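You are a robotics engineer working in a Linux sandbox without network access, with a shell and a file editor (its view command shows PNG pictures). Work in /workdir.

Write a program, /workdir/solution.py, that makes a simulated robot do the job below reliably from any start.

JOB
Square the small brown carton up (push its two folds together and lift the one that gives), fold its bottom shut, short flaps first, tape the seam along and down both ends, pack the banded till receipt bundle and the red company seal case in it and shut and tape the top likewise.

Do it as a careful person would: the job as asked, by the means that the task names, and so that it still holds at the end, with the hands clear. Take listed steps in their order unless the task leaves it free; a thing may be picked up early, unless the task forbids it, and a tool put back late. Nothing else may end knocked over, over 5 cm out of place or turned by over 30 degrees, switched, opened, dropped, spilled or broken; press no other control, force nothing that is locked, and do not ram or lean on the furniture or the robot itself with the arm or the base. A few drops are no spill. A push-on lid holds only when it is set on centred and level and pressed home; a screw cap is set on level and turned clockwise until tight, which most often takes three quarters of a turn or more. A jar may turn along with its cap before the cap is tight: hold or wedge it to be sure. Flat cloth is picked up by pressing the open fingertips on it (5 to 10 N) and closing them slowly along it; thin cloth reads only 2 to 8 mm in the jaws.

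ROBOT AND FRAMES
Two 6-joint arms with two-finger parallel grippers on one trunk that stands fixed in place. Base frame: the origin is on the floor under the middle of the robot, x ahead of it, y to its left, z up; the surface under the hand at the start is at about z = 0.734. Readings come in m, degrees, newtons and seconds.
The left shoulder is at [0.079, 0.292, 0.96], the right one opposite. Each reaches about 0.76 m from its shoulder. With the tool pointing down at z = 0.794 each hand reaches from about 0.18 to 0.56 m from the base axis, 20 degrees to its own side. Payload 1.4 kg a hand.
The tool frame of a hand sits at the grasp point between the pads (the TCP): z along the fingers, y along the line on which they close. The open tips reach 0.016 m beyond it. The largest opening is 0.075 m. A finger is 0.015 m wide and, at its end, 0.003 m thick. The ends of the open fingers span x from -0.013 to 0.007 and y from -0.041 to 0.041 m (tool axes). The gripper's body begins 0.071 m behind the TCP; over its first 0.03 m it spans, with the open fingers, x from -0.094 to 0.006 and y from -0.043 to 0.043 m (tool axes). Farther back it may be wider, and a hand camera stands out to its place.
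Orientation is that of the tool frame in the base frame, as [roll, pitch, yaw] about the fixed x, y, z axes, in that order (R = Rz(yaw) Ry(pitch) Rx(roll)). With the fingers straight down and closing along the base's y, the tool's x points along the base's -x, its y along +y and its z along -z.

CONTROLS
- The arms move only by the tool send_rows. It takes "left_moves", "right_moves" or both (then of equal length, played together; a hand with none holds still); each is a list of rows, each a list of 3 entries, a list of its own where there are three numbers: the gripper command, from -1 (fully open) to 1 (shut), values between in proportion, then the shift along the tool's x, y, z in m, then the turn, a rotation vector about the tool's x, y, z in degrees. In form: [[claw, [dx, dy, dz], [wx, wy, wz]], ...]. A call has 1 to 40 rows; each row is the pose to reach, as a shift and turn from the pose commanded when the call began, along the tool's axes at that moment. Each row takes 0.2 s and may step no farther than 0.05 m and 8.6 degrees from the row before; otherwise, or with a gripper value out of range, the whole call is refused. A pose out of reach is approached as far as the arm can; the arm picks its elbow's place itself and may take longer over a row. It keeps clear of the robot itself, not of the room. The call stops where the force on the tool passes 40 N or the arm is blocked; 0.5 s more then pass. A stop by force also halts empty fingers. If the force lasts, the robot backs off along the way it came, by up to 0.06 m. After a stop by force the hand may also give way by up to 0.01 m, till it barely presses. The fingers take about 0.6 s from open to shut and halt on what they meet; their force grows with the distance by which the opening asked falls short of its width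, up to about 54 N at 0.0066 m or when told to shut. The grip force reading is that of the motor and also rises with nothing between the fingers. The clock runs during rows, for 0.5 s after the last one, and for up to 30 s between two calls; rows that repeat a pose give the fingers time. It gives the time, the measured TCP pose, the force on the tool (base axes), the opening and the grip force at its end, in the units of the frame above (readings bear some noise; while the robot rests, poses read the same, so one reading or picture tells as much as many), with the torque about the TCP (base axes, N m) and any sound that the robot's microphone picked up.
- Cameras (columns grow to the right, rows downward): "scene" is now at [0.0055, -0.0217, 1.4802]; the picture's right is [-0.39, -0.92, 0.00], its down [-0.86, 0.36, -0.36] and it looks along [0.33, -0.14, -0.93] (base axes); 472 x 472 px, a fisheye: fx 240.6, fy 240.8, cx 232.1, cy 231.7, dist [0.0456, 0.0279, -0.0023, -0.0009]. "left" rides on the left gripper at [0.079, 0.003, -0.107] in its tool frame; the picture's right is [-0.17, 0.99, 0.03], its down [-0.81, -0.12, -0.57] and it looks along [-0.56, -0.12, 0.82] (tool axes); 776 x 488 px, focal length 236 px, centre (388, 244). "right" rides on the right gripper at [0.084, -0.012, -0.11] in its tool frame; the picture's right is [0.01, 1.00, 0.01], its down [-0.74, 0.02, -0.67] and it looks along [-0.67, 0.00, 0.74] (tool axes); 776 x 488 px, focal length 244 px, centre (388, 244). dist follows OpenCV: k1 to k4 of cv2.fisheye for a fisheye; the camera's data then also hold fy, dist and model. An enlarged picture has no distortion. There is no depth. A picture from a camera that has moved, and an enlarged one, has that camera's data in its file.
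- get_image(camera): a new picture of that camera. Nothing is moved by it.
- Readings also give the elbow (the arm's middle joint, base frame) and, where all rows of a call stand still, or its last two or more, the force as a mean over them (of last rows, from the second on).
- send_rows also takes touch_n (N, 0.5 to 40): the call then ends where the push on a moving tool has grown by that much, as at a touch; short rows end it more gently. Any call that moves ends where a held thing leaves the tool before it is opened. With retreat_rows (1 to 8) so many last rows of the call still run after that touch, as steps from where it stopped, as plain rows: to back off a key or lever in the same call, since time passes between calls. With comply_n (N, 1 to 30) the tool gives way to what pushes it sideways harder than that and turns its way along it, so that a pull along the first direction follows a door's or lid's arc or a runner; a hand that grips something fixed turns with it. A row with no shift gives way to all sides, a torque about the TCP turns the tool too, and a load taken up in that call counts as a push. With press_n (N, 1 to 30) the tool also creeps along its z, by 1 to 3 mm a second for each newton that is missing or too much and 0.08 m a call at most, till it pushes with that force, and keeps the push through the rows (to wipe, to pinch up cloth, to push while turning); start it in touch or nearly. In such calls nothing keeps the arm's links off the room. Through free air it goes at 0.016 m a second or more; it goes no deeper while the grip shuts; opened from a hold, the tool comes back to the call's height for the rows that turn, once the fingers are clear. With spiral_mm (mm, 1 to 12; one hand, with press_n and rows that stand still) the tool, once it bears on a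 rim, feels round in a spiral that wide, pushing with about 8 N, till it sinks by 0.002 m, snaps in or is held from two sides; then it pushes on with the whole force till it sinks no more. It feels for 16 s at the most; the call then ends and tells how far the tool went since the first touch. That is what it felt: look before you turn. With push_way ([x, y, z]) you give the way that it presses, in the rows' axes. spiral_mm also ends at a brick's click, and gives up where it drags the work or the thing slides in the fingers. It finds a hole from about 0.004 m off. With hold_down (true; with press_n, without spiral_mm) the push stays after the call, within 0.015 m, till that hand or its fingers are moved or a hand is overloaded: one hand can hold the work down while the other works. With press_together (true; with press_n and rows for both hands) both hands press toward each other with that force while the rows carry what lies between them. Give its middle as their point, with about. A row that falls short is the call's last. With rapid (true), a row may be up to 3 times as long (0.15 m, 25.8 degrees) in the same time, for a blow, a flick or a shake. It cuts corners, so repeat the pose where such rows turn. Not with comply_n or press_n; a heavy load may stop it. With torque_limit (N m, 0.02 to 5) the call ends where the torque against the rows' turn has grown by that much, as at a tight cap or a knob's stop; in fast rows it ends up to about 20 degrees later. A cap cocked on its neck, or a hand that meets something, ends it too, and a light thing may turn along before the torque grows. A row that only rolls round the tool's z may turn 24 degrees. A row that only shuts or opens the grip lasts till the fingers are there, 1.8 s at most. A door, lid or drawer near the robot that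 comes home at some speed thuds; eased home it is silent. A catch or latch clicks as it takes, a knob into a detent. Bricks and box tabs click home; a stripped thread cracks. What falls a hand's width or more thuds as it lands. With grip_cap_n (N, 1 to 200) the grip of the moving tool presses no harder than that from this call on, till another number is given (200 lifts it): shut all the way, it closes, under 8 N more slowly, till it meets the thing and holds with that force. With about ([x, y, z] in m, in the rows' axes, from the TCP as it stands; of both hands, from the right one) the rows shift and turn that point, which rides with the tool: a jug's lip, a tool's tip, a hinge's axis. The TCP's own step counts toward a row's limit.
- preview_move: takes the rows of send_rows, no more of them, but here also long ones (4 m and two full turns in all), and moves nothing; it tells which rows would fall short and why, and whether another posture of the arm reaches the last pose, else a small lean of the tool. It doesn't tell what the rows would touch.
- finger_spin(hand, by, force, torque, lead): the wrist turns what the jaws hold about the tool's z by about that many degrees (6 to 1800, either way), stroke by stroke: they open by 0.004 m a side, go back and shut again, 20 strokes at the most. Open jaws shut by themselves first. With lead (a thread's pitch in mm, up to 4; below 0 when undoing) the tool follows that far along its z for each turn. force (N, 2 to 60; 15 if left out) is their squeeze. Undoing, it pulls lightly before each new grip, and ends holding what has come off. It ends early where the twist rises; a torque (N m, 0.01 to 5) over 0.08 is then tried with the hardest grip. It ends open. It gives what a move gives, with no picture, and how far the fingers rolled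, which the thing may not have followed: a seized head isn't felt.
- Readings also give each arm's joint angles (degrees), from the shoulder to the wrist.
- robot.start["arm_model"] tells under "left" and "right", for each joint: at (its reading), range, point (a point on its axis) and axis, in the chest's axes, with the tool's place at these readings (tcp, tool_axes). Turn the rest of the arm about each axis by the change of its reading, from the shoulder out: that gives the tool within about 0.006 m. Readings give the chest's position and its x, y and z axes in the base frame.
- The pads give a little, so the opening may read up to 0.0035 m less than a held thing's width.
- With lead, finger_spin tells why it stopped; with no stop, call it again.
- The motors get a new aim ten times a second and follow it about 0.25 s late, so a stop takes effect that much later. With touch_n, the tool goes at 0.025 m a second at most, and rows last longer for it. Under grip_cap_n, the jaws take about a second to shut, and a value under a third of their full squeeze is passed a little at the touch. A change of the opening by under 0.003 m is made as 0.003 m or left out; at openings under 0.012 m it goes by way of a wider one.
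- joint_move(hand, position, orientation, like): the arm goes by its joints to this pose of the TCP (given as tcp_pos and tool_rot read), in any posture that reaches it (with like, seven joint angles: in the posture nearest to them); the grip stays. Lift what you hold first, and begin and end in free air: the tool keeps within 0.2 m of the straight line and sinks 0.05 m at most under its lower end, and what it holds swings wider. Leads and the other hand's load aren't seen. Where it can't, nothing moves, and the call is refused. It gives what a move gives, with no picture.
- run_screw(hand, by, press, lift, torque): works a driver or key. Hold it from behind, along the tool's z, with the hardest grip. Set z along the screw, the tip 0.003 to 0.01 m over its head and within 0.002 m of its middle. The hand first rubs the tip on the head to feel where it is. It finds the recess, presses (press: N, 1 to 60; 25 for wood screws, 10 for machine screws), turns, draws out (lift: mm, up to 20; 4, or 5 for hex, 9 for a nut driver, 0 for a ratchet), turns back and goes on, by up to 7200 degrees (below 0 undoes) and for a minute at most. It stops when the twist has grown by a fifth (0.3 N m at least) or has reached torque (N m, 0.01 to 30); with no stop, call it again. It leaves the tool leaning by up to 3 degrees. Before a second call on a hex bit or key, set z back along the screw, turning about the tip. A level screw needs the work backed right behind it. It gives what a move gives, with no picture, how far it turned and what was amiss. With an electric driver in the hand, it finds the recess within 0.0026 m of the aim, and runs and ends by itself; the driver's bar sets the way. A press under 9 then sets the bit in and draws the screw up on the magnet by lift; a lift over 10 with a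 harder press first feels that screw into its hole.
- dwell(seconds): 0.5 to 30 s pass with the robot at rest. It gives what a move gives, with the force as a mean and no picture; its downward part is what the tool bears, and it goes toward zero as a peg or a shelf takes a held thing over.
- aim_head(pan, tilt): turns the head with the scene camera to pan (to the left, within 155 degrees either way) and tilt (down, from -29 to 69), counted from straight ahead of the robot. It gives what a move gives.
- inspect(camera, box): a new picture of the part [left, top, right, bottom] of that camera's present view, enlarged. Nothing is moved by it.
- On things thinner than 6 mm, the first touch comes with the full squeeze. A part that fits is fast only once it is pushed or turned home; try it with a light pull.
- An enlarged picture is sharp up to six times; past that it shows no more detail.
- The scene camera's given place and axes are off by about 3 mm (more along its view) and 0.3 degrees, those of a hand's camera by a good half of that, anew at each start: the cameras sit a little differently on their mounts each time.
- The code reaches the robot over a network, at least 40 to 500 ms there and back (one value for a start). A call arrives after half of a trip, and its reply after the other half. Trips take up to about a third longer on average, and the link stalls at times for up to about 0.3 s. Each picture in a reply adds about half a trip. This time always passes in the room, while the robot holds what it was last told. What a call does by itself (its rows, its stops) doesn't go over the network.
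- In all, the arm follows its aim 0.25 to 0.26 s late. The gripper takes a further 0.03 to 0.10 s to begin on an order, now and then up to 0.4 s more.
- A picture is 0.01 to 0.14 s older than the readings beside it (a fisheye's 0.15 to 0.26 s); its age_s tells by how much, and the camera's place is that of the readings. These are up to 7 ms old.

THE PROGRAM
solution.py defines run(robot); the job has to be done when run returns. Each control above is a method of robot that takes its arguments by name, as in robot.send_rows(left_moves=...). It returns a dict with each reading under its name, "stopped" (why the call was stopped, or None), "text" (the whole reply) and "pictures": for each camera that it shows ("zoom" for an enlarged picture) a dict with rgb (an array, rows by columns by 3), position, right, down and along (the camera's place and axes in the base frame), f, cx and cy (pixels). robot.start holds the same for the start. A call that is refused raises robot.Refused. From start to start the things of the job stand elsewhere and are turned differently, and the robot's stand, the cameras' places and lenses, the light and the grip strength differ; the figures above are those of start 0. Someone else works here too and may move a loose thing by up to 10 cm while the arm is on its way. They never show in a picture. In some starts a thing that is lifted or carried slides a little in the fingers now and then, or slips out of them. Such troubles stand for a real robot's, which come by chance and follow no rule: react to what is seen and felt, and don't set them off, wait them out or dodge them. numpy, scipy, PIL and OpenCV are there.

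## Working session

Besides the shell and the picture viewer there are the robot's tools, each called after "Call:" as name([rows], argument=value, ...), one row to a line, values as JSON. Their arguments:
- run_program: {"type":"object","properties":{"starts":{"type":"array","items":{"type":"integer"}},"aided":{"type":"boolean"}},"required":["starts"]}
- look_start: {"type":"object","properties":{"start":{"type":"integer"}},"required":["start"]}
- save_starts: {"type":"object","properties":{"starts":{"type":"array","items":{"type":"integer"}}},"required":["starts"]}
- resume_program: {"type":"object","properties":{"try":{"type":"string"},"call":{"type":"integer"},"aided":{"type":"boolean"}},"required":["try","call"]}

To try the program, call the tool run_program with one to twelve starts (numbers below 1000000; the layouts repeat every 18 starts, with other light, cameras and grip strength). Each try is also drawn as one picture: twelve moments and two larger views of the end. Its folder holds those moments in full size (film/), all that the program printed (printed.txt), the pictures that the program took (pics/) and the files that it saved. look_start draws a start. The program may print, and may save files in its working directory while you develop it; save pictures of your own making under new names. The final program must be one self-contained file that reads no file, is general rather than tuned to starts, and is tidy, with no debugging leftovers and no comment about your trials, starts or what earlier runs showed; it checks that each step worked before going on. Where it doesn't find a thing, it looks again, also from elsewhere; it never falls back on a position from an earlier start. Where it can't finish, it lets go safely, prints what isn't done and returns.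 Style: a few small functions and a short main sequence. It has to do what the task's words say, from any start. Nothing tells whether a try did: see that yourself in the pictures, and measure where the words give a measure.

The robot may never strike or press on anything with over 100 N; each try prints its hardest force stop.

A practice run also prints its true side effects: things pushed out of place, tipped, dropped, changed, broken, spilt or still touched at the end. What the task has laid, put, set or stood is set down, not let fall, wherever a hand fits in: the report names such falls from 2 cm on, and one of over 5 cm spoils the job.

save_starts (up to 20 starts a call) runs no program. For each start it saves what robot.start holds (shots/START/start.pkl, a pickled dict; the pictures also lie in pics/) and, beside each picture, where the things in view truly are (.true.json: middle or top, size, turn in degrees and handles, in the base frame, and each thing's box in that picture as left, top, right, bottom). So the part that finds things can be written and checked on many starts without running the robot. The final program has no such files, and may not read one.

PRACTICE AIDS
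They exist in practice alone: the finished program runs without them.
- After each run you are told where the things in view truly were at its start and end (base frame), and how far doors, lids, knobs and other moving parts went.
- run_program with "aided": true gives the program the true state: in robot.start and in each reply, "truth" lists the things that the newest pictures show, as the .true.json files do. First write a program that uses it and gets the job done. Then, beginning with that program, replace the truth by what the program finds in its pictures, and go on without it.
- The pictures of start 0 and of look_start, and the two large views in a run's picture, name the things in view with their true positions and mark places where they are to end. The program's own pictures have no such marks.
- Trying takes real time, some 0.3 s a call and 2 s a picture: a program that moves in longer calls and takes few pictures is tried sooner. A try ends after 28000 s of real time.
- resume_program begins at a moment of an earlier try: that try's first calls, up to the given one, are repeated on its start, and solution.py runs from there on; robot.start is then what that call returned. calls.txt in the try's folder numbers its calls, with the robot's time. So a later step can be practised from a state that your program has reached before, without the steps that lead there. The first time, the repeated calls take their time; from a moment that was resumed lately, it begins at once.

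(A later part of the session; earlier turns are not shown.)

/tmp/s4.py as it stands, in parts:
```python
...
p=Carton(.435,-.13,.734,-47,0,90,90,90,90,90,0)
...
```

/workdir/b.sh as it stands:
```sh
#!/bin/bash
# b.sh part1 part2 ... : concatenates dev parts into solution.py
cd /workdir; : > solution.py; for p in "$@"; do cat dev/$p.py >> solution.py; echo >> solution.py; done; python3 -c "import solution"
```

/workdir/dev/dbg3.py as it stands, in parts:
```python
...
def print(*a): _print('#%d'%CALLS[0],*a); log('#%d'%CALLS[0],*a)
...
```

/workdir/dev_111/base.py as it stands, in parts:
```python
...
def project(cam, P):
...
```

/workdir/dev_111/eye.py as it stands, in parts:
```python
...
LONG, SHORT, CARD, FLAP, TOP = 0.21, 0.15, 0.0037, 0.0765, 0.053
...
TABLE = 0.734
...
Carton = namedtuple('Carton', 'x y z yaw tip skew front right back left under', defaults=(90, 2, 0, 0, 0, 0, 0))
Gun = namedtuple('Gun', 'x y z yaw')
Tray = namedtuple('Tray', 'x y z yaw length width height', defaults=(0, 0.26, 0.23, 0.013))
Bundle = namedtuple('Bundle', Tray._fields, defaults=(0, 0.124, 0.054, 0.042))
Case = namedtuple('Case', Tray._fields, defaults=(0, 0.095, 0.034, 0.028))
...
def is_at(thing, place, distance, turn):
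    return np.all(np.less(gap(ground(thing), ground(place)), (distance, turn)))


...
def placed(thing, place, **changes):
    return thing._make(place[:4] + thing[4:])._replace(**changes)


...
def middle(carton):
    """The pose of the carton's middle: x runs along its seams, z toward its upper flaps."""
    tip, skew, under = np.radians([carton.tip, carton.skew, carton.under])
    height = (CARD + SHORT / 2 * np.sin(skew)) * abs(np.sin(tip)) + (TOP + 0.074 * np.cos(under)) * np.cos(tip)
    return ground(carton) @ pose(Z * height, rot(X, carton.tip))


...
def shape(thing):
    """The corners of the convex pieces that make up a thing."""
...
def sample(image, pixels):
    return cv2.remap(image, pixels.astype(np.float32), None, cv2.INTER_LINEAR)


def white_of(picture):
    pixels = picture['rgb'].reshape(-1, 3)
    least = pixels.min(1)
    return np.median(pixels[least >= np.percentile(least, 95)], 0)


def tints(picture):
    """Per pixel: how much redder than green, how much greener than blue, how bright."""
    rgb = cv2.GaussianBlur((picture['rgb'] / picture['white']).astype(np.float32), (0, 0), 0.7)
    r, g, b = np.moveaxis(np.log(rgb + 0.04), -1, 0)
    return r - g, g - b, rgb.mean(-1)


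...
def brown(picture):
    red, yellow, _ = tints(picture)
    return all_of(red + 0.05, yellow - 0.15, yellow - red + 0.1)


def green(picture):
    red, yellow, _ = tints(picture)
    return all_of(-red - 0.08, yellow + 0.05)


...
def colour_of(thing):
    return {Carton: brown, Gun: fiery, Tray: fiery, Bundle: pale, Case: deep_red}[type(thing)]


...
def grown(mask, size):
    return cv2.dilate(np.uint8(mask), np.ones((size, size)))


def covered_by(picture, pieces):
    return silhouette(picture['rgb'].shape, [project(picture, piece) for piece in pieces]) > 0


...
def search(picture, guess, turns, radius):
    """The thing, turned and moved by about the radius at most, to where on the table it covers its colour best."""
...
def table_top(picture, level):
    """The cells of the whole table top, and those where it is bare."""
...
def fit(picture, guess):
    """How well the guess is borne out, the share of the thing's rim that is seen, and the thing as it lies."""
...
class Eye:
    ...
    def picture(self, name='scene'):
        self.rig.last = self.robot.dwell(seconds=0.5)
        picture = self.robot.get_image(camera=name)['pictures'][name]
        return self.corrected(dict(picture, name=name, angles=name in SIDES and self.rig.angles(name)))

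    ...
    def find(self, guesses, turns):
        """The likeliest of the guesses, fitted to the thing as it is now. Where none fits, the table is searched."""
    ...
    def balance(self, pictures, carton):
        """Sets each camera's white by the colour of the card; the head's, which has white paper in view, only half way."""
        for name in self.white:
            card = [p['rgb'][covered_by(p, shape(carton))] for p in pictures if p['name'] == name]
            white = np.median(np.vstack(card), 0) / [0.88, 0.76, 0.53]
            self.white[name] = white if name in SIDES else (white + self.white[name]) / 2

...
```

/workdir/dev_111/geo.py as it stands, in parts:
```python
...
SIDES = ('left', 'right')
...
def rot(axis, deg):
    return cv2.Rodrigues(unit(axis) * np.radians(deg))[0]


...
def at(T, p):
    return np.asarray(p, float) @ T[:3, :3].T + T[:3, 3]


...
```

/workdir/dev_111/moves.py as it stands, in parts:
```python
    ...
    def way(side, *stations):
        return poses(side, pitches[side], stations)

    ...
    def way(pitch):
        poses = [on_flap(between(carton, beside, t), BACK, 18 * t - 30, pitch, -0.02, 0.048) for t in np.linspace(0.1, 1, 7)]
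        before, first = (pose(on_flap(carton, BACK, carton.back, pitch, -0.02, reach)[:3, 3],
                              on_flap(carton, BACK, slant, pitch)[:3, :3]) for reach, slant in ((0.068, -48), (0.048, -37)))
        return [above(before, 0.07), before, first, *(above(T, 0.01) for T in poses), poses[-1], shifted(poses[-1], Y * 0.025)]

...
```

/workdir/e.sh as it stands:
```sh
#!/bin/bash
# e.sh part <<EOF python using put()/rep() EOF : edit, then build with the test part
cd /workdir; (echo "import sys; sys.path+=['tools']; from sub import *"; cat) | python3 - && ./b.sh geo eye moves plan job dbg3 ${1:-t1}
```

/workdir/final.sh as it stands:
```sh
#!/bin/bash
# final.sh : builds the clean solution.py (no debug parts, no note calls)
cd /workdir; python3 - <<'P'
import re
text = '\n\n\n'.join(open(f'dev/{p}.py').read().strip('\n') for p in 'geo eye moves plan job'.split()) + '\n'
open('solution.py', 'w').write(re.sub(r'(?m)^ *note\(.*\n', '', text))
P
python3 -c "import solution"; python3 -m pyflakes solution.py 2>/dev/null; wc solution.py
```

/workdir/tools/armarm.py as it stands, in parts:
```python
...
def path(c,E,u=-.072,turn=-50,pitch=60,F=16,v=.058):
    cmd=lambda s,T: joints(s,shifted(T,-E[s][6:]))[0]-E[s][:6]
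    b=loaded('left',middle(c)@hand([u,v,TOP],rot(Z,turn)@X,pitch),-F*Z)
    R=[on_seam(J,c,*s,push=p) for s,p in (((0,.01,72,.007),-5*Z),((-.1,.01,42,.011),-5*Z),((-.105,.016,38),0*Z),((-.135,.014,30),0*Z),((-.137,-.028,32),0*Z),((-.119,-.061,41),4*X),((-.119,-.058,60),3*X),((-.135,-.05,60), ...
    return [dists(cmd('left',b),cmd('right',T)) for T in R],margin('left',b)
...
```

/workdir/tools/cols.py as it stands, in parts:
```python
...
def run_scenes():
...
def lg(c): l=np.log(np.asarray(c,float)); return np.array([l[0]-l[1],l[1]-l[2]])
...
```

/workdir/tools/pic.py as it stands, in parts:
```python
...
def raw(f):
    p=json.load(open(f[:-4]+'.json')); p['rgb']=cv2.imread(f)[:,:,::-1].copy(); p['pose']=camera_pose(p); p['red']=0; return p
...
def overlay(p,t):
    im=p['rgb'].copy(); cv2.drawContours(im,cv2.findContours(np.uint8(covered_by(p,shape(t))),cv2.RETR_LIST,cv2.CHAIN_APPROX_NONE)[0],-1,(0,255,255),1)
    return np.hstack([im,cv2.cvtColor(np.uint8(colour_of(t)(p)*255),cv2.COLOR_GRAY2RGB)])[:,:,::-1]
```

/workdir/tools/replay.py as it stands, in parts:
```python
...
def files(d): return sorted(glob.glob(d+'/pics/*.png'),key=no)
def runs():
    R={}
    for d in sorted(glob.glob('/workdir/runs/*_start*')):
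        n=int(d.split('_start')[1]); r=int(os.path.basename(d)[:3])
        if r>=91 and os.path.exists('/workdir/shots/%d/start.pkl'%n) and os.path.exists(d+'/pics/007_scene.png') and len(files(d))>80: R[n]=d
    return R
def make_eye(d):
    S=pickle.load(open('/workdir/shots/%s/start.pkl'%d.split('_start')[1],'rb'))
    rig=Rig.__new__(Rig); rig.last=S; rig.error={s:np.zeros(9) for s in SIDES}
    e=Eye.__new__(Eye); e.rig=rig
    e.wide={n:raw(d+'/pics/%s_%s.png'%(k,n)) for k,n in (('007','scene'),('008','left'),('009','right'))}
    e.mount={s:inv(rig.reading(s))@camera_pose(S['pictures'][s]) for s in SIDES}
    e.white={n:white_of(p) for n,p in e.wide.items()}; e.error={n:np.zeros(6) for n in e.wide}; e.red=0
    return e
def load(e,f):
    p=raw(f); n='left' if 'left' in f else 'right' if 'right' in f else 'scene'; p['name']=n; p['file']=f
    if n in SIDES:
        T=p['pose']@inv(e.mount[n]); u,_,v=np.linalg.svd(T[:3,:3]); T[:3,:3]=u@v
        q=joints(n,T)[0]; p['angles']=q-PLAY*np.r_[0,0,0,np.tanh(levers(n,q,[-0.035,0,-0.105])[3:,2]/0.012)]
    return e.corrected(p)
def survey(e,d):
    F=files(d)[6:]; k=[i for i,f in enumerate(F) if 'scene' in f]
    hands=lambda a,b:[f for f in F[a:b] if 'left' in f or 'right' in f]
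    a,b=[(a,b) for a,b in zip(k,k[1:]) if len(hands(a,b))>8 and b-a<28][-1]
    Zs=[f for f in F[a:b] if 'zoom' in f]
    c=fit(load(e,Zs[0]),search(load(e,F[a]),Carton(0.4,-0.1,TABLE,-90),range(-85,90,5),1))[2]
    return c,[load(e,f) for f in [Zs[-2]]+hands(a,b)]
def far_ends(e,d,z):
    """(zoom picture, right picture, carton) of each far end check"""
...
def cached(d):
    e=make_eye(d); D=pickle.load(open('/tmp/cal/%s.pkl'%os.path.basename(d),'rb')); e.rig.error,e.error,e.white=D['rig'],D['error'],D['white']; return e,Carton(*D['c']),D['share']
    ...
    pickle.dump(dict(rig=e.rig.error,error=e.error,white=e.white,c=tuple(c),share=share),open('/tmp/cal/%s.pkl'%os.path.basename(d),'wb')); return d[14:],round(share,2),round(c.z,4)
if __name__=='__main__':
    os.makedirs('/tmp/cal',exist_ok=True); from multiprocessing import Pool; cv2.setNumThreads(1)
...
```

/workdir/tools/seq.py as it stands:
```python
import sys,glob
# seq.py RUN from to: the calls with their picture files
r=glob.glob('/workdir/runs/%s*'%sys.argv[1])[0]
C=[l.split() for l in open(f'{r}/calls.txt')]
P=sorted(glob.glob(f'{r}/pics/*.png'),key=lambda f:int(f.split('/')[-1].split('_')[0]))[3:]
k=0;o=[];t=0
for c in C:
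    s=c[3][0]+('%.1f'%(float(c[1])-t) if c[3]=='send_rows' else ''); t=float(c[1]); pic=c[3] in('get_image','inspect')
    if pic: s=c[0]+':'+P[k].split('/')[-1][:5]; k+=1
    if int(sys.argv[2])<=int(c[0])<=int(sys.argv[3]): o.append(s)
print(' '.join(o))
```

View /tmp/m.png

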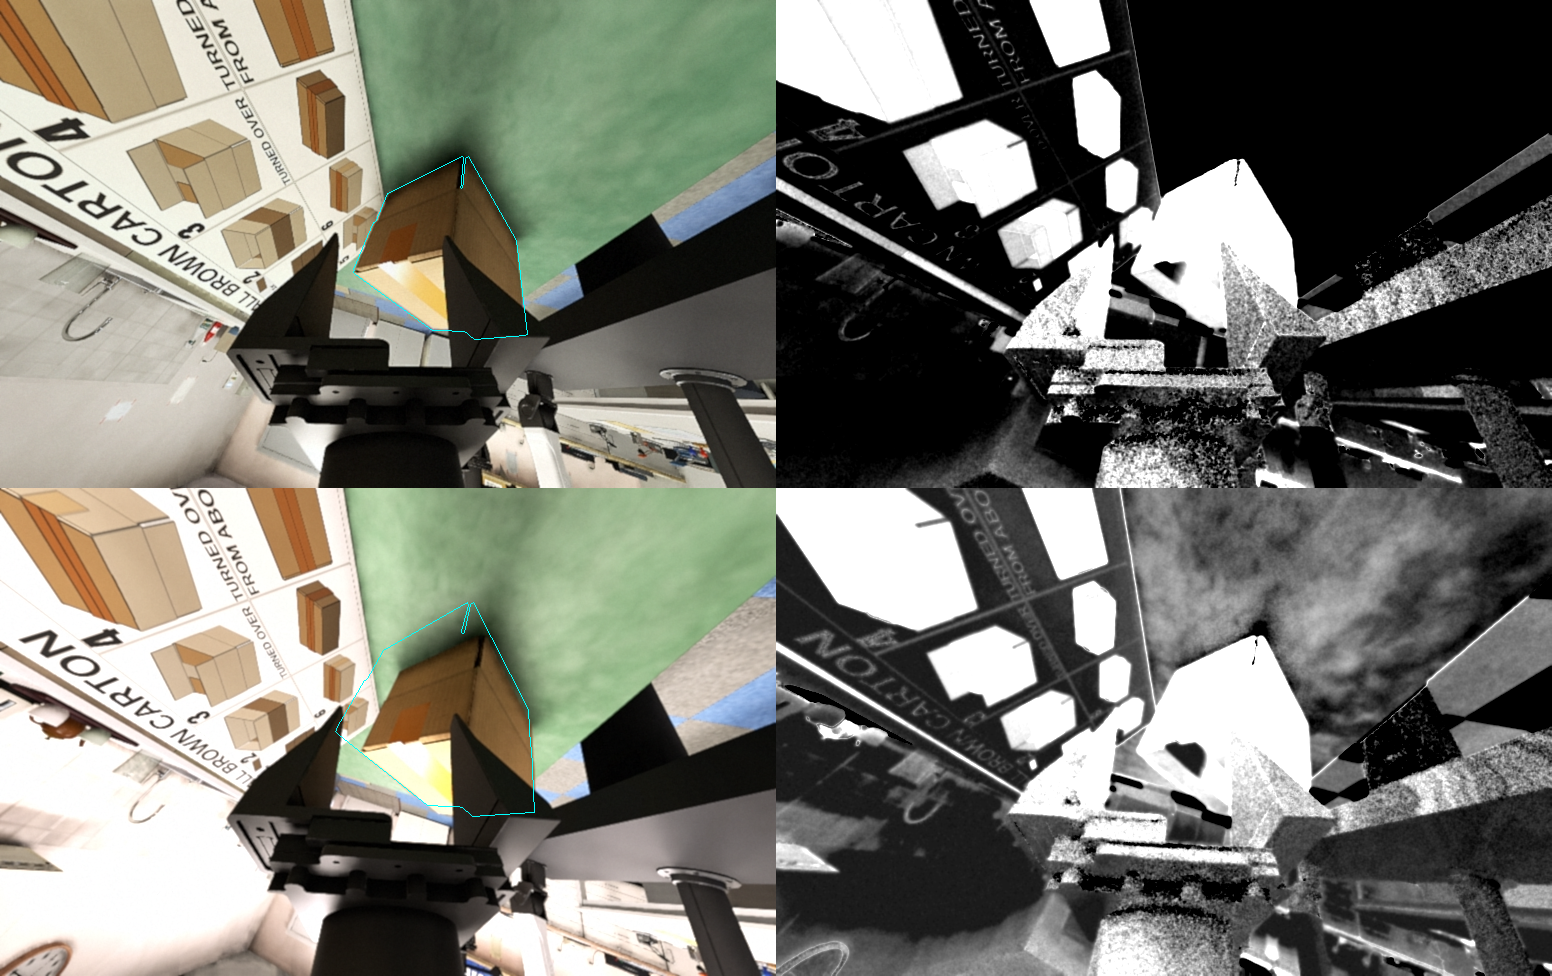

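```bash
cd /workdir && export PYTHONPATH=$PYTHONPATH:/workdir/tools && cat > /tmp/c.py <<'E'
from cols import *
def W0(p): return white_of(p)
def W1(p,top=245,pc=95):
    px=p['rgb'].reshape(-1,3); px=px[px.max(1)<top]; l=px.min(1); return np.median(px[l>=np.percentile(l,pc)],0)
def W2(p,lo=40,hi=230):
    px=p['rgb'].reshape(-1,3).astype(float); px=px[(px.min(1)>lo)&(px.max(1)<hi)]; return np.median(px/px.mean(1,keepdims=True),0)
C={'bright':W0,'unclipped':W1,'uncl200':lambda p:W1(p,200,90),'grey':W2,'grey20-200':lambda p:W2(p,20,200),'plate':plate}
rows={k:[] for k in C}; ns=[]
for n,(d,w,s,z) in sorted(run_scenes().items()):
    o=raw(w); W=white_of(o); p=dict(raw(s),white=W if n!=218 else W*[1.15,1,1])
    c=search(p,Carton(0.4,-0.1,TABLE,-90),range(-85,90,5),1)
    m=cv2.erode(np.uint8(covered_by(p,shape(c))),np.ones((7,7)))>0; card=np.median(p['rgb'][m],0)
    ring_=(grown(m,31)>0)&~(grown(m,17)>0)&(green(p)>.3); tab=np.median(p['rgb'][ring_],0); ns.append(n)
    for k,f in C.items(): w=lg(f(o)); rows[k].append(np.r_[lg(card)-w,lg(tab)-w,lg(W)-w])
np.set_printoptions(precision=2)
for k,A in rows.items():
    A=np.array(A); print(k,'mean',A.mean(0),'sd',(A.std(0)*1000).round().astype(int),'\n   min',A.min(0),'max',A.max(0),'218',A[ns.index(218)])
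E
python3 /tmp/c.py
```

```text
bright mean [ 0.12  0.27 -0.27  0.2   0.    0.  ] sd [35 52 68 54  0  0] 
   min [ 0.    0.18 -0.41  0.07  0.    0.  ] max [ 0.23  0.43 -0.06  0.34  0.    0.  ] 218 [ 0.23  0.34 -0.06  0.21  0.    0.  ]
unclipped mean [ 0.11  0.26 -0.29  0.19 -0.01 -0.01] sd [33 51 54 55 30 16] 
   min [-0.04  0.14 -0.41  0.09 -0.14 -0.08] max [ 0.16  0.41 -0.2   0.32  0.05  0.05] 218 [ 0.09  0.34 -0.2   0.21 -0.14  0.  ]
uncl200 mean [ 0.11  0.24 -0.28  0.17 -0.01 -0.03] sd [40 69 73 64 30 51] 
   min [ 0.04  0.17 -0.42  0.07 -0.06 -0.09] max [0.31 0.61 0.02 0.47 0.1  0.26] 218 [0.31 0.61 0.02 0.47 0.08 0.26]
grey mean [ 0.11  0.25 -0.28  0.17 -0.   -0.03] sd [32 41 48 48 38 22] 
   min [-0.01  0.18 -0.4   0.09 -0.15 -0.07] max [ 0.17  0.36 -0.21  0.31  0.1   0.06] 218 [ 0.08  0.28 -0.21  0.14 -0.15 -0.07]
grey20-200 mean [ 0.12  0.24 -0.27  0.17 -0.   -0.03] sd [36 41 47 47 42 26] 
   min [-0.01  0.17 -0.4   0.09 -0.16 -0.07] max [ 0.19  0.36 -0.21  0.3   0.1   0.07] 218 [ 0.07  0.28 -0.21  0.14 -0.16 -0.06]
plate mean [ 0.12  0.3  -0.27  0.23  0.    0.03] sd [40 49 46 54 44 33] 
   min [-0.02  0.22 -0.4   0.12 -0.16 -0.03] max [ 0.19  0.42 -0.2   0.34  0.1   0.14] 218 [ 0.07  0.35 -0.22  0.21 -0.16  0.  ]
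```

```bash
cd /workdir && export PYTHONPATH=$PYTHONPATH:/workdir/tools && cat > /tmp/d.py <<'E'
from replay import *
from cols import lg
out={}
for n,d in runs().items():
    e,c,sh=cached(d); _,P=survey(e,d)
    for s in ('scene',*SIDES):
        card=[];tab=[]
        for p in P:
            if p['name']!=s: continue
            m=covered_by(p,shape(c)); r=(grown(m,41)>0)&~(grown(m,9)>0)
            card.append(p['rgb'][m]); tab.append(p['rgb'][r])
        out[n,s]=(np.vstack(card)[::20],np.vstack(tab)[::10],e.white[s])
pickle.dump(out,open('/tmp/px.pkl','wb'))
np.set_printoptions(precision=2)
A=np.array([np.r_[k[0],SIDES.index(k[1]),lg(np.median(c,0)),lg(np.median(t,0)),np.median(c,0),np.median(t,0)] for k,(c,t,w) in out.items() if k[1]!='scene'])
D=A[:,4:6]-A[:,2:4]; print(D.mean(0),D.std(0),D.min(0),D.max(0)); print(A[:,2:6].mean(0),A[:,2:6].std(0)); print(A[np.argsort(D[:,0])][[0,1,2,-6,-5,-4,-3,-2,-1]]); print(A[A[:,0]==200])
E
python3 /tmp/d.py
```

```text
[-0.39 -0.1 ] [0.07 0.06] [-0.54 -0.27] [-0.2   0.11]
[ 0.12  0.31 -0.27  0.21] [0.05 0.07 0.08 0.08]
[[209.     1.     0.17   0.39  -0.37   0.31 214.   181.   122.   102.   148.   109.  ]
 [151.     0.     0.13   0.44  -0.4    0.44 206.   181.   116.   103.   153.    99.  ]
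 [223.     1.     0.1    0.27  -0.41   0.22 221.   199.   152.    96.   144.   115.  ]
 [219.     1.     0.13   0.22  -0.16   0.08 211.   185.   149.   114.   134.   124.  ]
 [ 17.     0.     0.14   0.2   -0.14   0.08 253.   221.   181.   130.   150.   138.  ]
 [200.     1.     0.15   0.35  -0.12   0.15 218.   188.   132.   118.   133.   115.  ]
 [ 13.     0.     0.06   0.36  -0.21   0.23 232.   219.   153.   146.   180.   143.  ]
 [109.     1.     0.05   0.24  -0.21   0.2  196.   187.   147.   102.   126.   103.  ]
 [221.     1.     0.05   0.27  -0.15   0.22 255.   243.   186.   177.   206.   165.  ]]
[[200.     0.     0.21   0.39  -0.16   0.29 232.   188.   127.   129.   151.   113.  ]
 [200.     1.     0.15   0.35  -0.12   0.15 218.   188.   132.   118.   133.   115.  ]]
```

```bash
cd /workdir && cp -r /tmp/cal /tmp/cal_old && ./e.sh all <<'E'
put('eye','''def white_of(picture):
    """White as bright as the brightest things in a view of the room, with the cast of those that aren't overexposed."""
    pixels = picture['rgb'].reshape(-1, 3)
    sound = pixels[(pixels.min(1) > 40) & (pixels.max(1) < 230)]
    return np.median(sound / sound[:, 1:2], 0) / ROOM_COLOUR * np.percentile(pixels[:, 1], 97.5)
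''')
rep('eye','''CELL = 0.004
''','''ROOM_COLOUR, CARD_COLOUR, TABLE_COLOUR = (1.02, 1, 0.94), (0.87, 0.76, 0.55), (0.44, 0.57, 0.45)
CELL = 0.004
''',
'''        self.white = {name: white_of(picture) for name, picture in self.wide.items()}
''','''        self.white = dict.fromkeys(self.wide, white_of(self.wide['scene']))
''',
'''        """Sets each camera's white by the colour of the card; the head's, which has white paper in view, only half way."""
        for name in self.white:
            card = [p['rgb'][covered_by(p, shape(carton))] for p in pictures if p['name'] == name]
            white = np.median(np.vstack(card), 0) / [0.88, 0.76, 0.53]
            self.white[name] = white if name in SIDES else (white + self.white[name]) / 2
''','''        """Sets each camera's white by the colours of the card and of the table round it."""
        for name in self.white:
            views = [(p['rgb'], covered_by(p, shape(carton))) for p in pictures if p['name'] == name]
            card = np.vstack([rgb[mask] for rgb, mask in views])
            table = np.vstack([rgb[grown(mask, 41) > grown(mask, 9)] for rgb, mask in views])
            self.white[name] = np.sqrt(np.median(card, 0) / CARD_COLOUR * np.median(table, 0) / TABLE_COLOUR)
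''')
rep('job','''        seen = placed(carton, fit(picture, carton)[2])
        lanes = at(middle(seen), np.add(points, np.multiply.outer([[0], [-0.045], [0.045]], Y)))
''','''        seen = placed(carton, fit(picture, carton)[2])
        frame = middle(seen if is_at(seen, carton, 0.015, 4) else carton)
        lanes = at(frame, np.add(points, np.multiply.outer([[0], [-0.045], [0.045]], Y)))
''')
E
./final.sh; export PYTHONPATH=$PYTHONPATH:/workdir/tools && cat > tools/whitecheck.py <<'E'
"""fit shares of all kinds of things with the old and the new whites"""
from replay import *
from cols import lg
def evaluate(e,d,c):
    F=files(d); S=[i for i,f in enumerate(F) if 'scene' in f and i>20]; o={}; L=lambda i:load(e,F[i])
    def inner(p,t): 
        m=cv2.erode(np.uint8(covered_by(p,shape(t))),np.ones((5,5)))>0; r=grown(m,31)>grown(m,13); s=colour_of(t)(p); return s[m].mean()-s[r].mean()
    def rec(k,p,g):
        _,sh,t=fit(p,g); o.setdefault(k,[]).append((sh,inner(p,t))); return t
    i=[i for i in S if 'left' not in ''.join(F[i:i+5])][0]; ov=L(i)
    rec('gun',L(i+1),search(ov,Gun(0.45,-0.55,c.z,0),range(-180,180,6),0.3)); rec('flat',L(i+2),c)
    top,bare=table_top(ov,c.z); o['bare']=[(top.sum()/5e4,(bare*top).sum()/top.sum())]
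    S=[s for s in S if s>i+40 and s+4<len(F)]
    T=[s for s in S if s+2 in S]
    if T:
        i=T[0]; tray=search(L(i),Tray(0.5,0.2,c.z),range(0,180,8),0.25); rec('tray',L(i+1),tray); red=tints(L(i+1))[0]; e.red=np.median(red[red>.35])
        b=rec('bundle',L(i+3),search(L(i+2),Bundle(tray.x,tray.y,c.z+.004),range(0,180,8),0.15))
        rec('case',L(i+1),search(L(i+2),Case(tray.x,tray.y,c.z+.004),range(0,180,8),0.15))
        l=[k for k in range(i,len(F)) if 'left' in F[k]]
        if l: rec('bundle_hand',L(l[0]),b)
    for q,p,carton in far_ends(e,d,c.z)[:2]:
        rec('shut',q,carton); rec('far',p,carton)
        l=[k for k in range(F.index(p['file'])) if 'left' in F[k]][-1]; g=carton._replace(front=46,back=46); rec('hold',L(l),fit(L(l-1),g)[2])
    return {k:np.min(v,0) for k,v in o.items()}
def work(d):
    e,c,_=cached(d); e.white=pickle.load(open('/tmp/cal_old/%s.pkl'%os.path.basename(d),'rb'))['white']; old=evaluate(e,d,c)
    f=make_eye(d); g,P=survey(f,d); first=f.white['scene']; f.balance(P,g); e.white=f.white; new=evaluate(e,d,c)
    e.white=dict(f.white,scene=np.sqrt(first*f.white['scene'])); return old,new,evaluate(e,d,c)
if __name__=='__main__':
    from multiprocessing import Pool; cv2.setNumThreads(1); R=runs()
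    with Pool(2) as pool: res=dict(zip(R,pool.map(work,list(R.values()),1)))
    pickle.dump(res,open('/tmp/wc.pkl','wb'))
    for k in ('flat','bare','gun','tray','bundle','case','bundle_hand','shut','far','hold'):
        for v,name in enumerate(('old','new','mix')):
            A=np.array([(n,*r[v][k]) for n,r in res.items() if k in r[v]])
            print(k,name,'mean %.2f %.2f'%tuple(A[:,1:].mean(0)),'worst',' '.join('%d:%.2f'%(a[0],a[1]) for a in A[np.argsort(A[:,1])[:3]]),'|',' '.join('%d:%.2f'%(a[0],a[2]) for a in A[np.argsort(A[:,2])[:3]]))
E
time OMP_NUM_THREADS=1 python3 tools/whitecheck.py
```

```text
 1501  8005 65960 solution.pymultiprocessing.pool.RemoteTraceback: 
"""
Traceback (most recent call last):
  File "/workdir/tools/whitecheck.py", line 26, in work
    e,c,_=cached(d); e.white=pickle.load(open('/tmp/cal_old/%s.pkl'%os.path.basename(d),'rb'))['white']; old=evaluate(e,d,c)
                                                                                                             ~~~~~~~~^^^^^^^
  File "/workdir/tools/whitecheck.py", line 20, in evaluate
    if l: rec('bundle_hand',L(l[0]),b)
          ~~~^^^^^^^^^^^^^^^^^^^^^^^^^
  File "/workdir/tools/whitecheck.py", line 9, in rec
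    _,sh,t=fit(p,g); o.setdefault(k,[]).append((sh,inner(p,t))); return t
           ~~~^^^^^
  File "/workdir/solution.py", line 575, in fit
    x, share = refine(scene, colour_of(guess), np.array(guess), leeway(guess), (60, 45, 30, 20, 12, 8, 6))
               ~~~~~~^^^^^^^^^^^^^^^^^^^^^^^^^^^^^^^^^^^^^^^^^^^^^^^^^^^^^^^^^^^^^^^^^^^^^^^^^^^^^^^^^^^^^
  File "/workdir/solution.py", line 552, in refine
    found = [edges(view, s, pieces, reach) for view, s in zip(views, seen)]
             ~~~~~^^^^^^^^^^^^^^^^^^^^^^^^
  File "/workdir/solution.py", line 531, in edges
    profile = sample(seen, points[:, None] + normals[:, None] * steps[:, None])
  File "/workdir/solution.py", line 397, in sample
    return cv2.remap(image, pixels.astype(np.float32), None, cv2.INTER_LINEAR)
           ~~~~~~~~~^^^^^^^^^^^^^^^^^^^^^^^^^^^^^^^^^^^^^^^^^^^^^^^^^^^^^^^^^^
cv2.error: OpenCV(4.12.0) /io/opencv/modules/imgproc/src/imgwarp.cpp:1703: error: (-215:Assertion failed) !_map1.empty() in function 'remap'

"""

The above exception was the direct cause of the following exception:

Traceback (most recent call last):
  File "/workdir/tools/whitecheck.py", line 31, in <module>
    with Pool(2) as pool: res=dict(zip(R,pool.map(work,list(R.values()),1)))
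                                         ~~~~~~~~^^^^^^^^^^^^^^^^^^^^^^^^^
cv2.error: OpenCV(4.12.0) /io/opencv/modules/imgproc/src/imgwarp.cpp:1703: error: (-215:Assertion failed) !_map1.empty() in function 'remap'


real	5m25.002s
user	6m35.497s
sys	0m9.351s
```

```bash
cd /workdir && export PYTHONPATH=$PYTHONPATH:/workdir/tools && sed -i "s/        if l: rec('bundle_hand',L(l\[0\]),b)/        if l and np.linalg.norm(L(l[0])['pose'][:3,3]-b[:3])<.3: rec('bundle_hand',L(l[0]),b)/" tools/whitecheck.py && time OMP_NUM_THREADS=1 python3 tools/whitecheck.py 2>&1 | tail -32
```

```text
flat old mean 0.98 0.97 worst 200:0.75 128:0.76 2:0.77 | 128:0.86 2:0.86 200:0.86
flat new mean 0.98 0.96 worst 128:0.75 200:0.75 2:0.78 | 128:0.86 200:0.86 2:0.87
flat mix mean 0.98 0.97 worst 200:0.75 128:0.76 2:0.77 | 128:0.86 200:0.86 2:0.87
bare old mean 1.10 0.63 worst 217:0.97 127:0.98 109:0.98 | 2:0.60 214:0.60 128:0.60
bare new mean 1.10 0.63 worst 217:0.97 127:0.97 109:0.98 | 16:0.59 214:0.60 2:0.60
bare mix mean 1.10 0.63 worst 217:0.97 127:0.97 109:0.98 | 214:0.59 16:0.60 2:0.60
gun old mean 0.82 0.91 worst 202:0.57 3:0.70 2:0.71 | 128:0.78 2:0.80 202:0.81
gun new mean 0.82 0.91 worst 128:0.49 202:0.67 2:0.72 | 128:0.74 2:0.81 202:0.82
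gun mix mean 0.83 0.91 worst 2:0.72 128:0.73 202:0.73 | 128:0.78 2:0.81 3:0.83
tray old mean 0.91 0.82 worst 1:0.72 109:0.72 217:0.74 | 1:0.71 109:0.73 127:0.75
tray new mean 0.91 0.81 worst 1:0.72 109:0.72 127:0.74 | 1:0.70 204:0.73 109:0.73
tray mix mean 0.91 0.81 worst 1:0.72 109:0.72 127:0.74 | 1:0.70 109:0.73 204:0.73
bundle old mean 0.91 0.88 worst 138:0.83 5:0.85 200:0.86 | 5:0.81 217:0.81 138:0.83
bundle new mean 0.91 0.88 worst 210:0.83 149:0.84 5:0.85 | 138:0.80 217:0.81 202:0.82
bundle mix mean 0.91 0.88 worst 210:0.83 5:0.85 3:0.85 | 138:0.80 5:0.81 217:0.81
case old mean 0.87 0.86 worst 6:0.64 16:0.69 209:0.69 | 151:0.60 213:0.73 210:0.74
case new mean 0.87 0.86 worst 6:0.68 9:0.71 209:0.72 | 151:0.60 213:0.73 6:0.74
case mix mean 0.87 0.86 worst 6:0.62 16:0.69 209:0.72 | 151:0.60 213:0.73 6:0.74
bundle_hand old mean 0.87 0.81 worst 3:0.82 214:0.83 16:0.84 | 13:0.73 216:0.75 147:0.76
bundle_hand new mean 0.87 0.81 worst 13:0.80 16:0.82 222:0.82 | 207:0.74 212:0.75 216:0.77
bundle_hand mix mean 0.87 0.81 worst 13:0.80 16:0.82 222:0.82 | 207:0.74 212:0.75 216:0.77
shut old mean 0.83 0.94 worst 214:0.71 2:0.71 16:0.73 | 16:0.84 221:0.84 138:0.85
shut new mean 0.83 0.93 worst 2:0.71 214:0.71 200:0.75 | 210:0.83 138:0.84 212:0.85
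shut mix mean 0.82 0.93 worst 214:0.71 2:0.71 200:0.74 | 138:0.84 16:0.84 210:0.84
far old mean 0.72 0.76 worst 221:0.25 214:0.47 211:0.61 | 221:0.35 214:0.59 211:0.69
far new mean 0.73 0.78 worst 211:0.56 114:0.67 212:0.68 | 211:0.67 221:0.70 203:0.71
far mix mean 0.74 0.78 worst 211:0.56 200:0.66 114:0.67 | 211:0.67 221:0.70 203:0.71
hold old mean 0.69 0.70 worst 215:0.46 205:0.50 200:0.52 | 203:0.55 221:0.62 149:0.63
hold new mean 0.71 0.74 worst 207:0.53 200:0.54 215:0.55 | 149:0.63 210:0.66 5:0.67
hold mix mean 0.71 0.74 worst 207:0.53 200:0.54 215:0.55 | 149:0.63 210:0.66 5:0.67
real	6m27.229s
user	6m59.143s
sys	0m8.988s
```

```bash
cd /workdir && ./e.sh all <<'E'
rep('eye','''        """Sets each camera's white by the colours of the card and of the table round it."""
''','''        """Sets each camera's white by the card and the table round it; the head's, which sees the room, only half way."""
''','''            self.white[name] = np.sqrt(np.median(card, 0) / CARD_COLOUR * np.median(table, 0) / TABLE_COLOUR)
''','''            white = np.sqrt(np.median(card, 0) / CARD_COLOUR * np.median(table, 0) / TABLE_COLOUR)
            self.white[name] = white if name in SIDES else (white + self.white[name]) / 2
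''')
E
./final.sh; export PYTHONPATH=$PYTHONPATH:/workdir/tools && cat > /tmp/e.py <<'E'
from cols import *
rows=[]
for d in sorted(glob.glob('/workdir/shots/*')):
    f=d+'/pics/000_scene.png'
    if not os.path.exists(f): continue
    p=raw(f); p['white']=white_of(p); T={t['name']:t for t in json.load(open(f[:-4]+'.true.json'))}
    if 'small brown carton' not in T: continue
    t=T['small brown carton']; u=rot(Z,t['yaw'])@X; c=Carton(*(t['centre']+u*.075)[:2],t['foot_top_z'][0],t['yaw'])
    m=cv2.erode(np.uint8(covered_by(p,shape(c))),np.ones((5,5)))>0; r=grown(m,31)>grown(m,15); red,yel,_=tints(p)
    m&=yel>.1; r&=red<-.07
    if m.sum()<200: continue
    s=search(p,Carton(0.4,-0.1,TABLE,-90),range(-85,90,5),1)
    rows.append([int(d.split('/')[-1]),np.median(red[m]),np.median(yel[m]),np.median(red[r]),np.median(yel[r]),brown(p)[m].mean(),brown(p)[r].mean(),green(p)[r].mean(),np.hypot(s.x-c.x,s.y-c.y),m.sum()/covered_by(p,shape(c)).sum()])
A=np.array(rows); np.set_printoptions(precision=2); print(len(A)); print(A.mean(0)); print(A.min(0)); print(A.max(0)); print(A[np.argsort(A[:,5])[:3]]); print(A[np.argsort(A[:,7])[:3]]); print(A[np.argsort(-A[:,8])[:4]])
sh=[]
for n,(d,w,s,z) in sorted(run_scenes().items()):
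    W=white_of(raw(w)); c=search(dict(raw(s),white=W),Carton(0.4,-0.1,TABLE,-90),range(-85,90,5),1)
    sh.append((round(fit(dict(raw(z if n!=218 else d+'/pics/024_zoom.png'),white=W),c)[1],2),n))
print([(float(a),b) for a,b in sorted(sh)[:8]])
E
python3 /tmp/e.py
```

```text
 1502  8023 66069 solution.pyTraceback (most recent call last):
  File "/tmp/e.py", line 6, in <module>
    p=raw(f); p['white']=white_of(p); T={t['name']:t for t in json.load(open(f[:-4]+'.true.json'))}
                                         ~^^^^^^^^
TypeError: string indices must be integers, not 'str'
```

```bash
cd /workdir && export PYTHONPATH=$PYTHONPATH:/workdir/tools && sed -i "s/json.load(open(f\[:-4\]+'.true.json'))}/json.load(open(f[:-4]+'.true.json'))['things']}/" /tmp/e.py && python3 /tmp/e.py
```

```text
116
[643.31   0.15   0.31  -0.24   0.21   0.98   0.     0.93   0.01   0.8 ]
[ 0.   -0.    0.22 -0.38  0.09  0.82  0.    0.73  0.    0.58]
[1079.      0.23    0.47   -0.16    0.35    1.      0.02    1.      0.16    0.9 ]
[[  8.    -0.     0.34  -0.21   0.15   0.82   0.     0.99   0.     0.87]
 [216.     0.09   0.22  -0.22   0.23   0.92   0.01   0.99   0.     0.85]
 [143.     0.12   0.24  -0.26   0.32   0.92   0.     0.92   0.01   0.71]]
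[[ 212.      0.2     0.34   -0.19    0.19    1.      0.01    0.73    0.16    0.87]
 [1076.      0.17    0.39   -0.23    0.18    1.      0.      0.76    0.07    0.87]
 [1022.      0.2     0.32   -0.21    0.29    0.99    0.01    0.77    0.      0.87]]
[[ 212.      0.2     0.34   -0.19    0.19    1.      0.01    0.73    0.16    0.87]
 [  14.      0.15    0.33   -0.23    0.15    1.      0.      0.78    0.14    0.86]
 [   9.      0.16    0.37   -0.2     0.18    0.99    0.      0.86    0.08    0.85]
 [1017.      0.21    0.33   -0.29    0.18    0.98    0.      0.86    0.08    0.82]]
[(0.58, 4), (0.58, 127), (0.66, 128), (0.7, 223), (0.74, 207), (0.75, 200), (0.75, 218), (0.76, 38)]
```

```bash
cd /workdir && export PYTHONPATH=$PYTHONPATH:/workdir/tools && cat > /tmp/f.py <<'E'
from cols import *
R=run_scenes(); ims=[]
for n in (4,127,223,218,8,207):
    d,w,s,z=R[n]; W=white_of(raw(w)); c=search(dict(raw(s),white=W),Carton(0.4,-0.1,TABLE,-90),range(-85,90,5),1); p=dict(raw(z if n!=218 else d+'/pics/024_zoom.png'),white=W)
    _,sh,t=fit(p,c); print(n,W,sh,np.array(t[:4])); ims.append(cv2.resize(overlay(p,t),(700,350),interpolation=cv2.INTER_AREA))
cv2.imwrite('/tmp/m.png',np.vstack([np.hstack(ims[i:i+2]) for i in (0,2,4)]))
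E
python3 /tmp/f.py
```

```text
4 [238.438 250.    249.883] 0.581081081081081 [  0.385  -0.256   0.734 -82.528]
127 [233.516 255.    251.496] 0.5764192139737991 [  0.53   -0.292   0.734 -94.206]
223 [255.569 245.    264.471] 0.6975806451612904 [  0.457  -0.199   0.734 -94.836]
218 [289.735 224.    199.771] 0.7453183520599251 [   0.288   -0.224    0.734 -107.565]
8 [279.004 251.    247.629] 0.9961977186311787 [   0.509   -0.176    0.734 -100.786]
207 [264.237 254.    262.025] 0.736 [   0.372   -0.231    0.734 -100.472]
```

View /tmp/m.png

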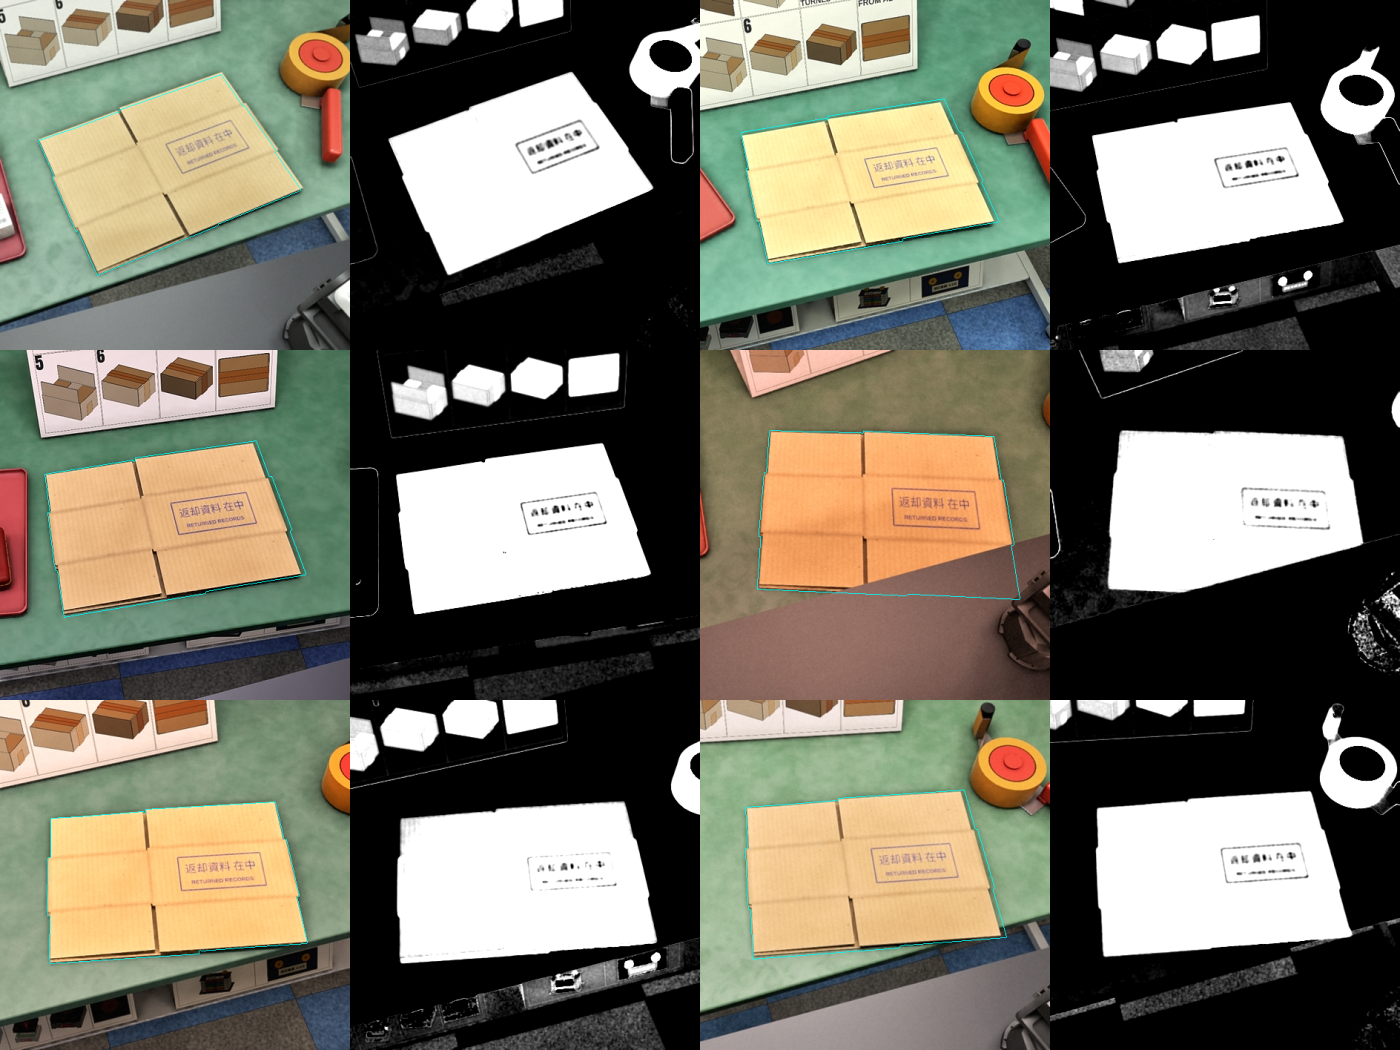

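```bash
cd /workdir && ./e.sh all <<'E'
rep('job','''        carton = job.eye.find([guess], range(-45, 46, 5))
''','''        carton = job.eye.find([guess._replace(z=TABLE + rise) for rise in (-0.02, -0.01, 0, 0.01)], range(-45, 46, 5))
''')
E
./final.sh; export PYTHONPATH=$PYTHONPATH:/workdir/tools && cat > /tmp/g.py <<'E'
from replay import *
end = np.array([[0.107, 0, TOP - down] for down in (0.019, 0.036, 0.054)])
pts=[*end * [-1, 1, 1], *np.linspace([-0.095, 0, TOP], [0.095, 0, TOP], 20)]
rows=[]
for n,d in runs().items():
    e,c,sh=cached(d)
    for q,p,carton in far_ends(e,d,c.z)[:3]:
        seen=placed(carton,fit(q,carton)[2])
        px=project(q,at(middle(seen), np.add(pts, np.multiply.outer([[0], [-0.045], [0.045]], Y))))
        y = sample(np.add(*tints(q)[:2]), px); k=y[0]-y[1:].max(0); im=q['rgb'].copy()
        for v in px[:,k.argmin()]: cv2.circle(im,tuple(int(a) for a in v),7,(0,0,255),2)
        rows.append((round(float(k.min()),2),n,int(k.argmin()),round(float(np.median(k)),2),im))
rows.sort(key=lambda r:r[0]); print([r[:4] for r in rows[:14]])
ims=[cv2.resize(r[4],(450,450),interpolation=cv2.INTER_AREA)[:,:,::-1] for r in rows[:4]]; cv2.imwrite('/tmp/m.png',np.hstack(ims))
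E
python3 /tmp/g.py; python3 tools/seq.py 114_start223 430 600 | fold -w 200
```

```text
 1502  8032 66130 solution.py
[(0.13, 215, 1, 0.52), (0.21, 202, 0, 0.6), (0.32, 215, 1, 0.57), (0.32, 217, 2, 0.62), (0.36, 220, 0, 0.99), (0.39, 206, 2, 0.66), (0.39, 217, 2, 0.65), (0.41, 200, 1, 0.63), (0.42, 114, 1, 0.58), (0.42, 127, 2, 0.71), (0.42, 216, 1, 0.61), (0.43, 17, 3, 0.59), (0.44, 143, 1, 0.58), (0.44, 202, 3, 0.56)]
s1.9 s2.7 s3.3 s3.6 s1.5 s2.1 s4.7 s4.0 s3.3 s6.5 s2.9 s1.7 s1.9 s6.7 444:499_z 445:500_z 446:501_z 447:502_z s5.2 449:504_z s2.6 s1.7 d 453:508_r s1.9 s1.6 s1.6 s6.7 s5.6 459:514_z s2.1 d 462:517_l s
5.4 464:520_z s3.5 d 467:523_r s4.1 s4.7 s3.1 s2.7 s2.9 s2.1 s5.4 s3.1 s3.1 s4.6 s4.5 s3.6 s1.9 s2.7 s3.3 s3.4 s1.5 s2.1 s4.7 s4.1 s3.3 s6.6 s2.9 s1.8 s1.9 s6.8 494:551_z 495:552_z s6.8 d 498:555_r s6
.9 500:557_z s5.4 502:559_z s2.3 s1.8 s1.9 s1.6 s1.6 s3.5 s3.1 s1.6 s2.0 s3.3 513:571_z
```

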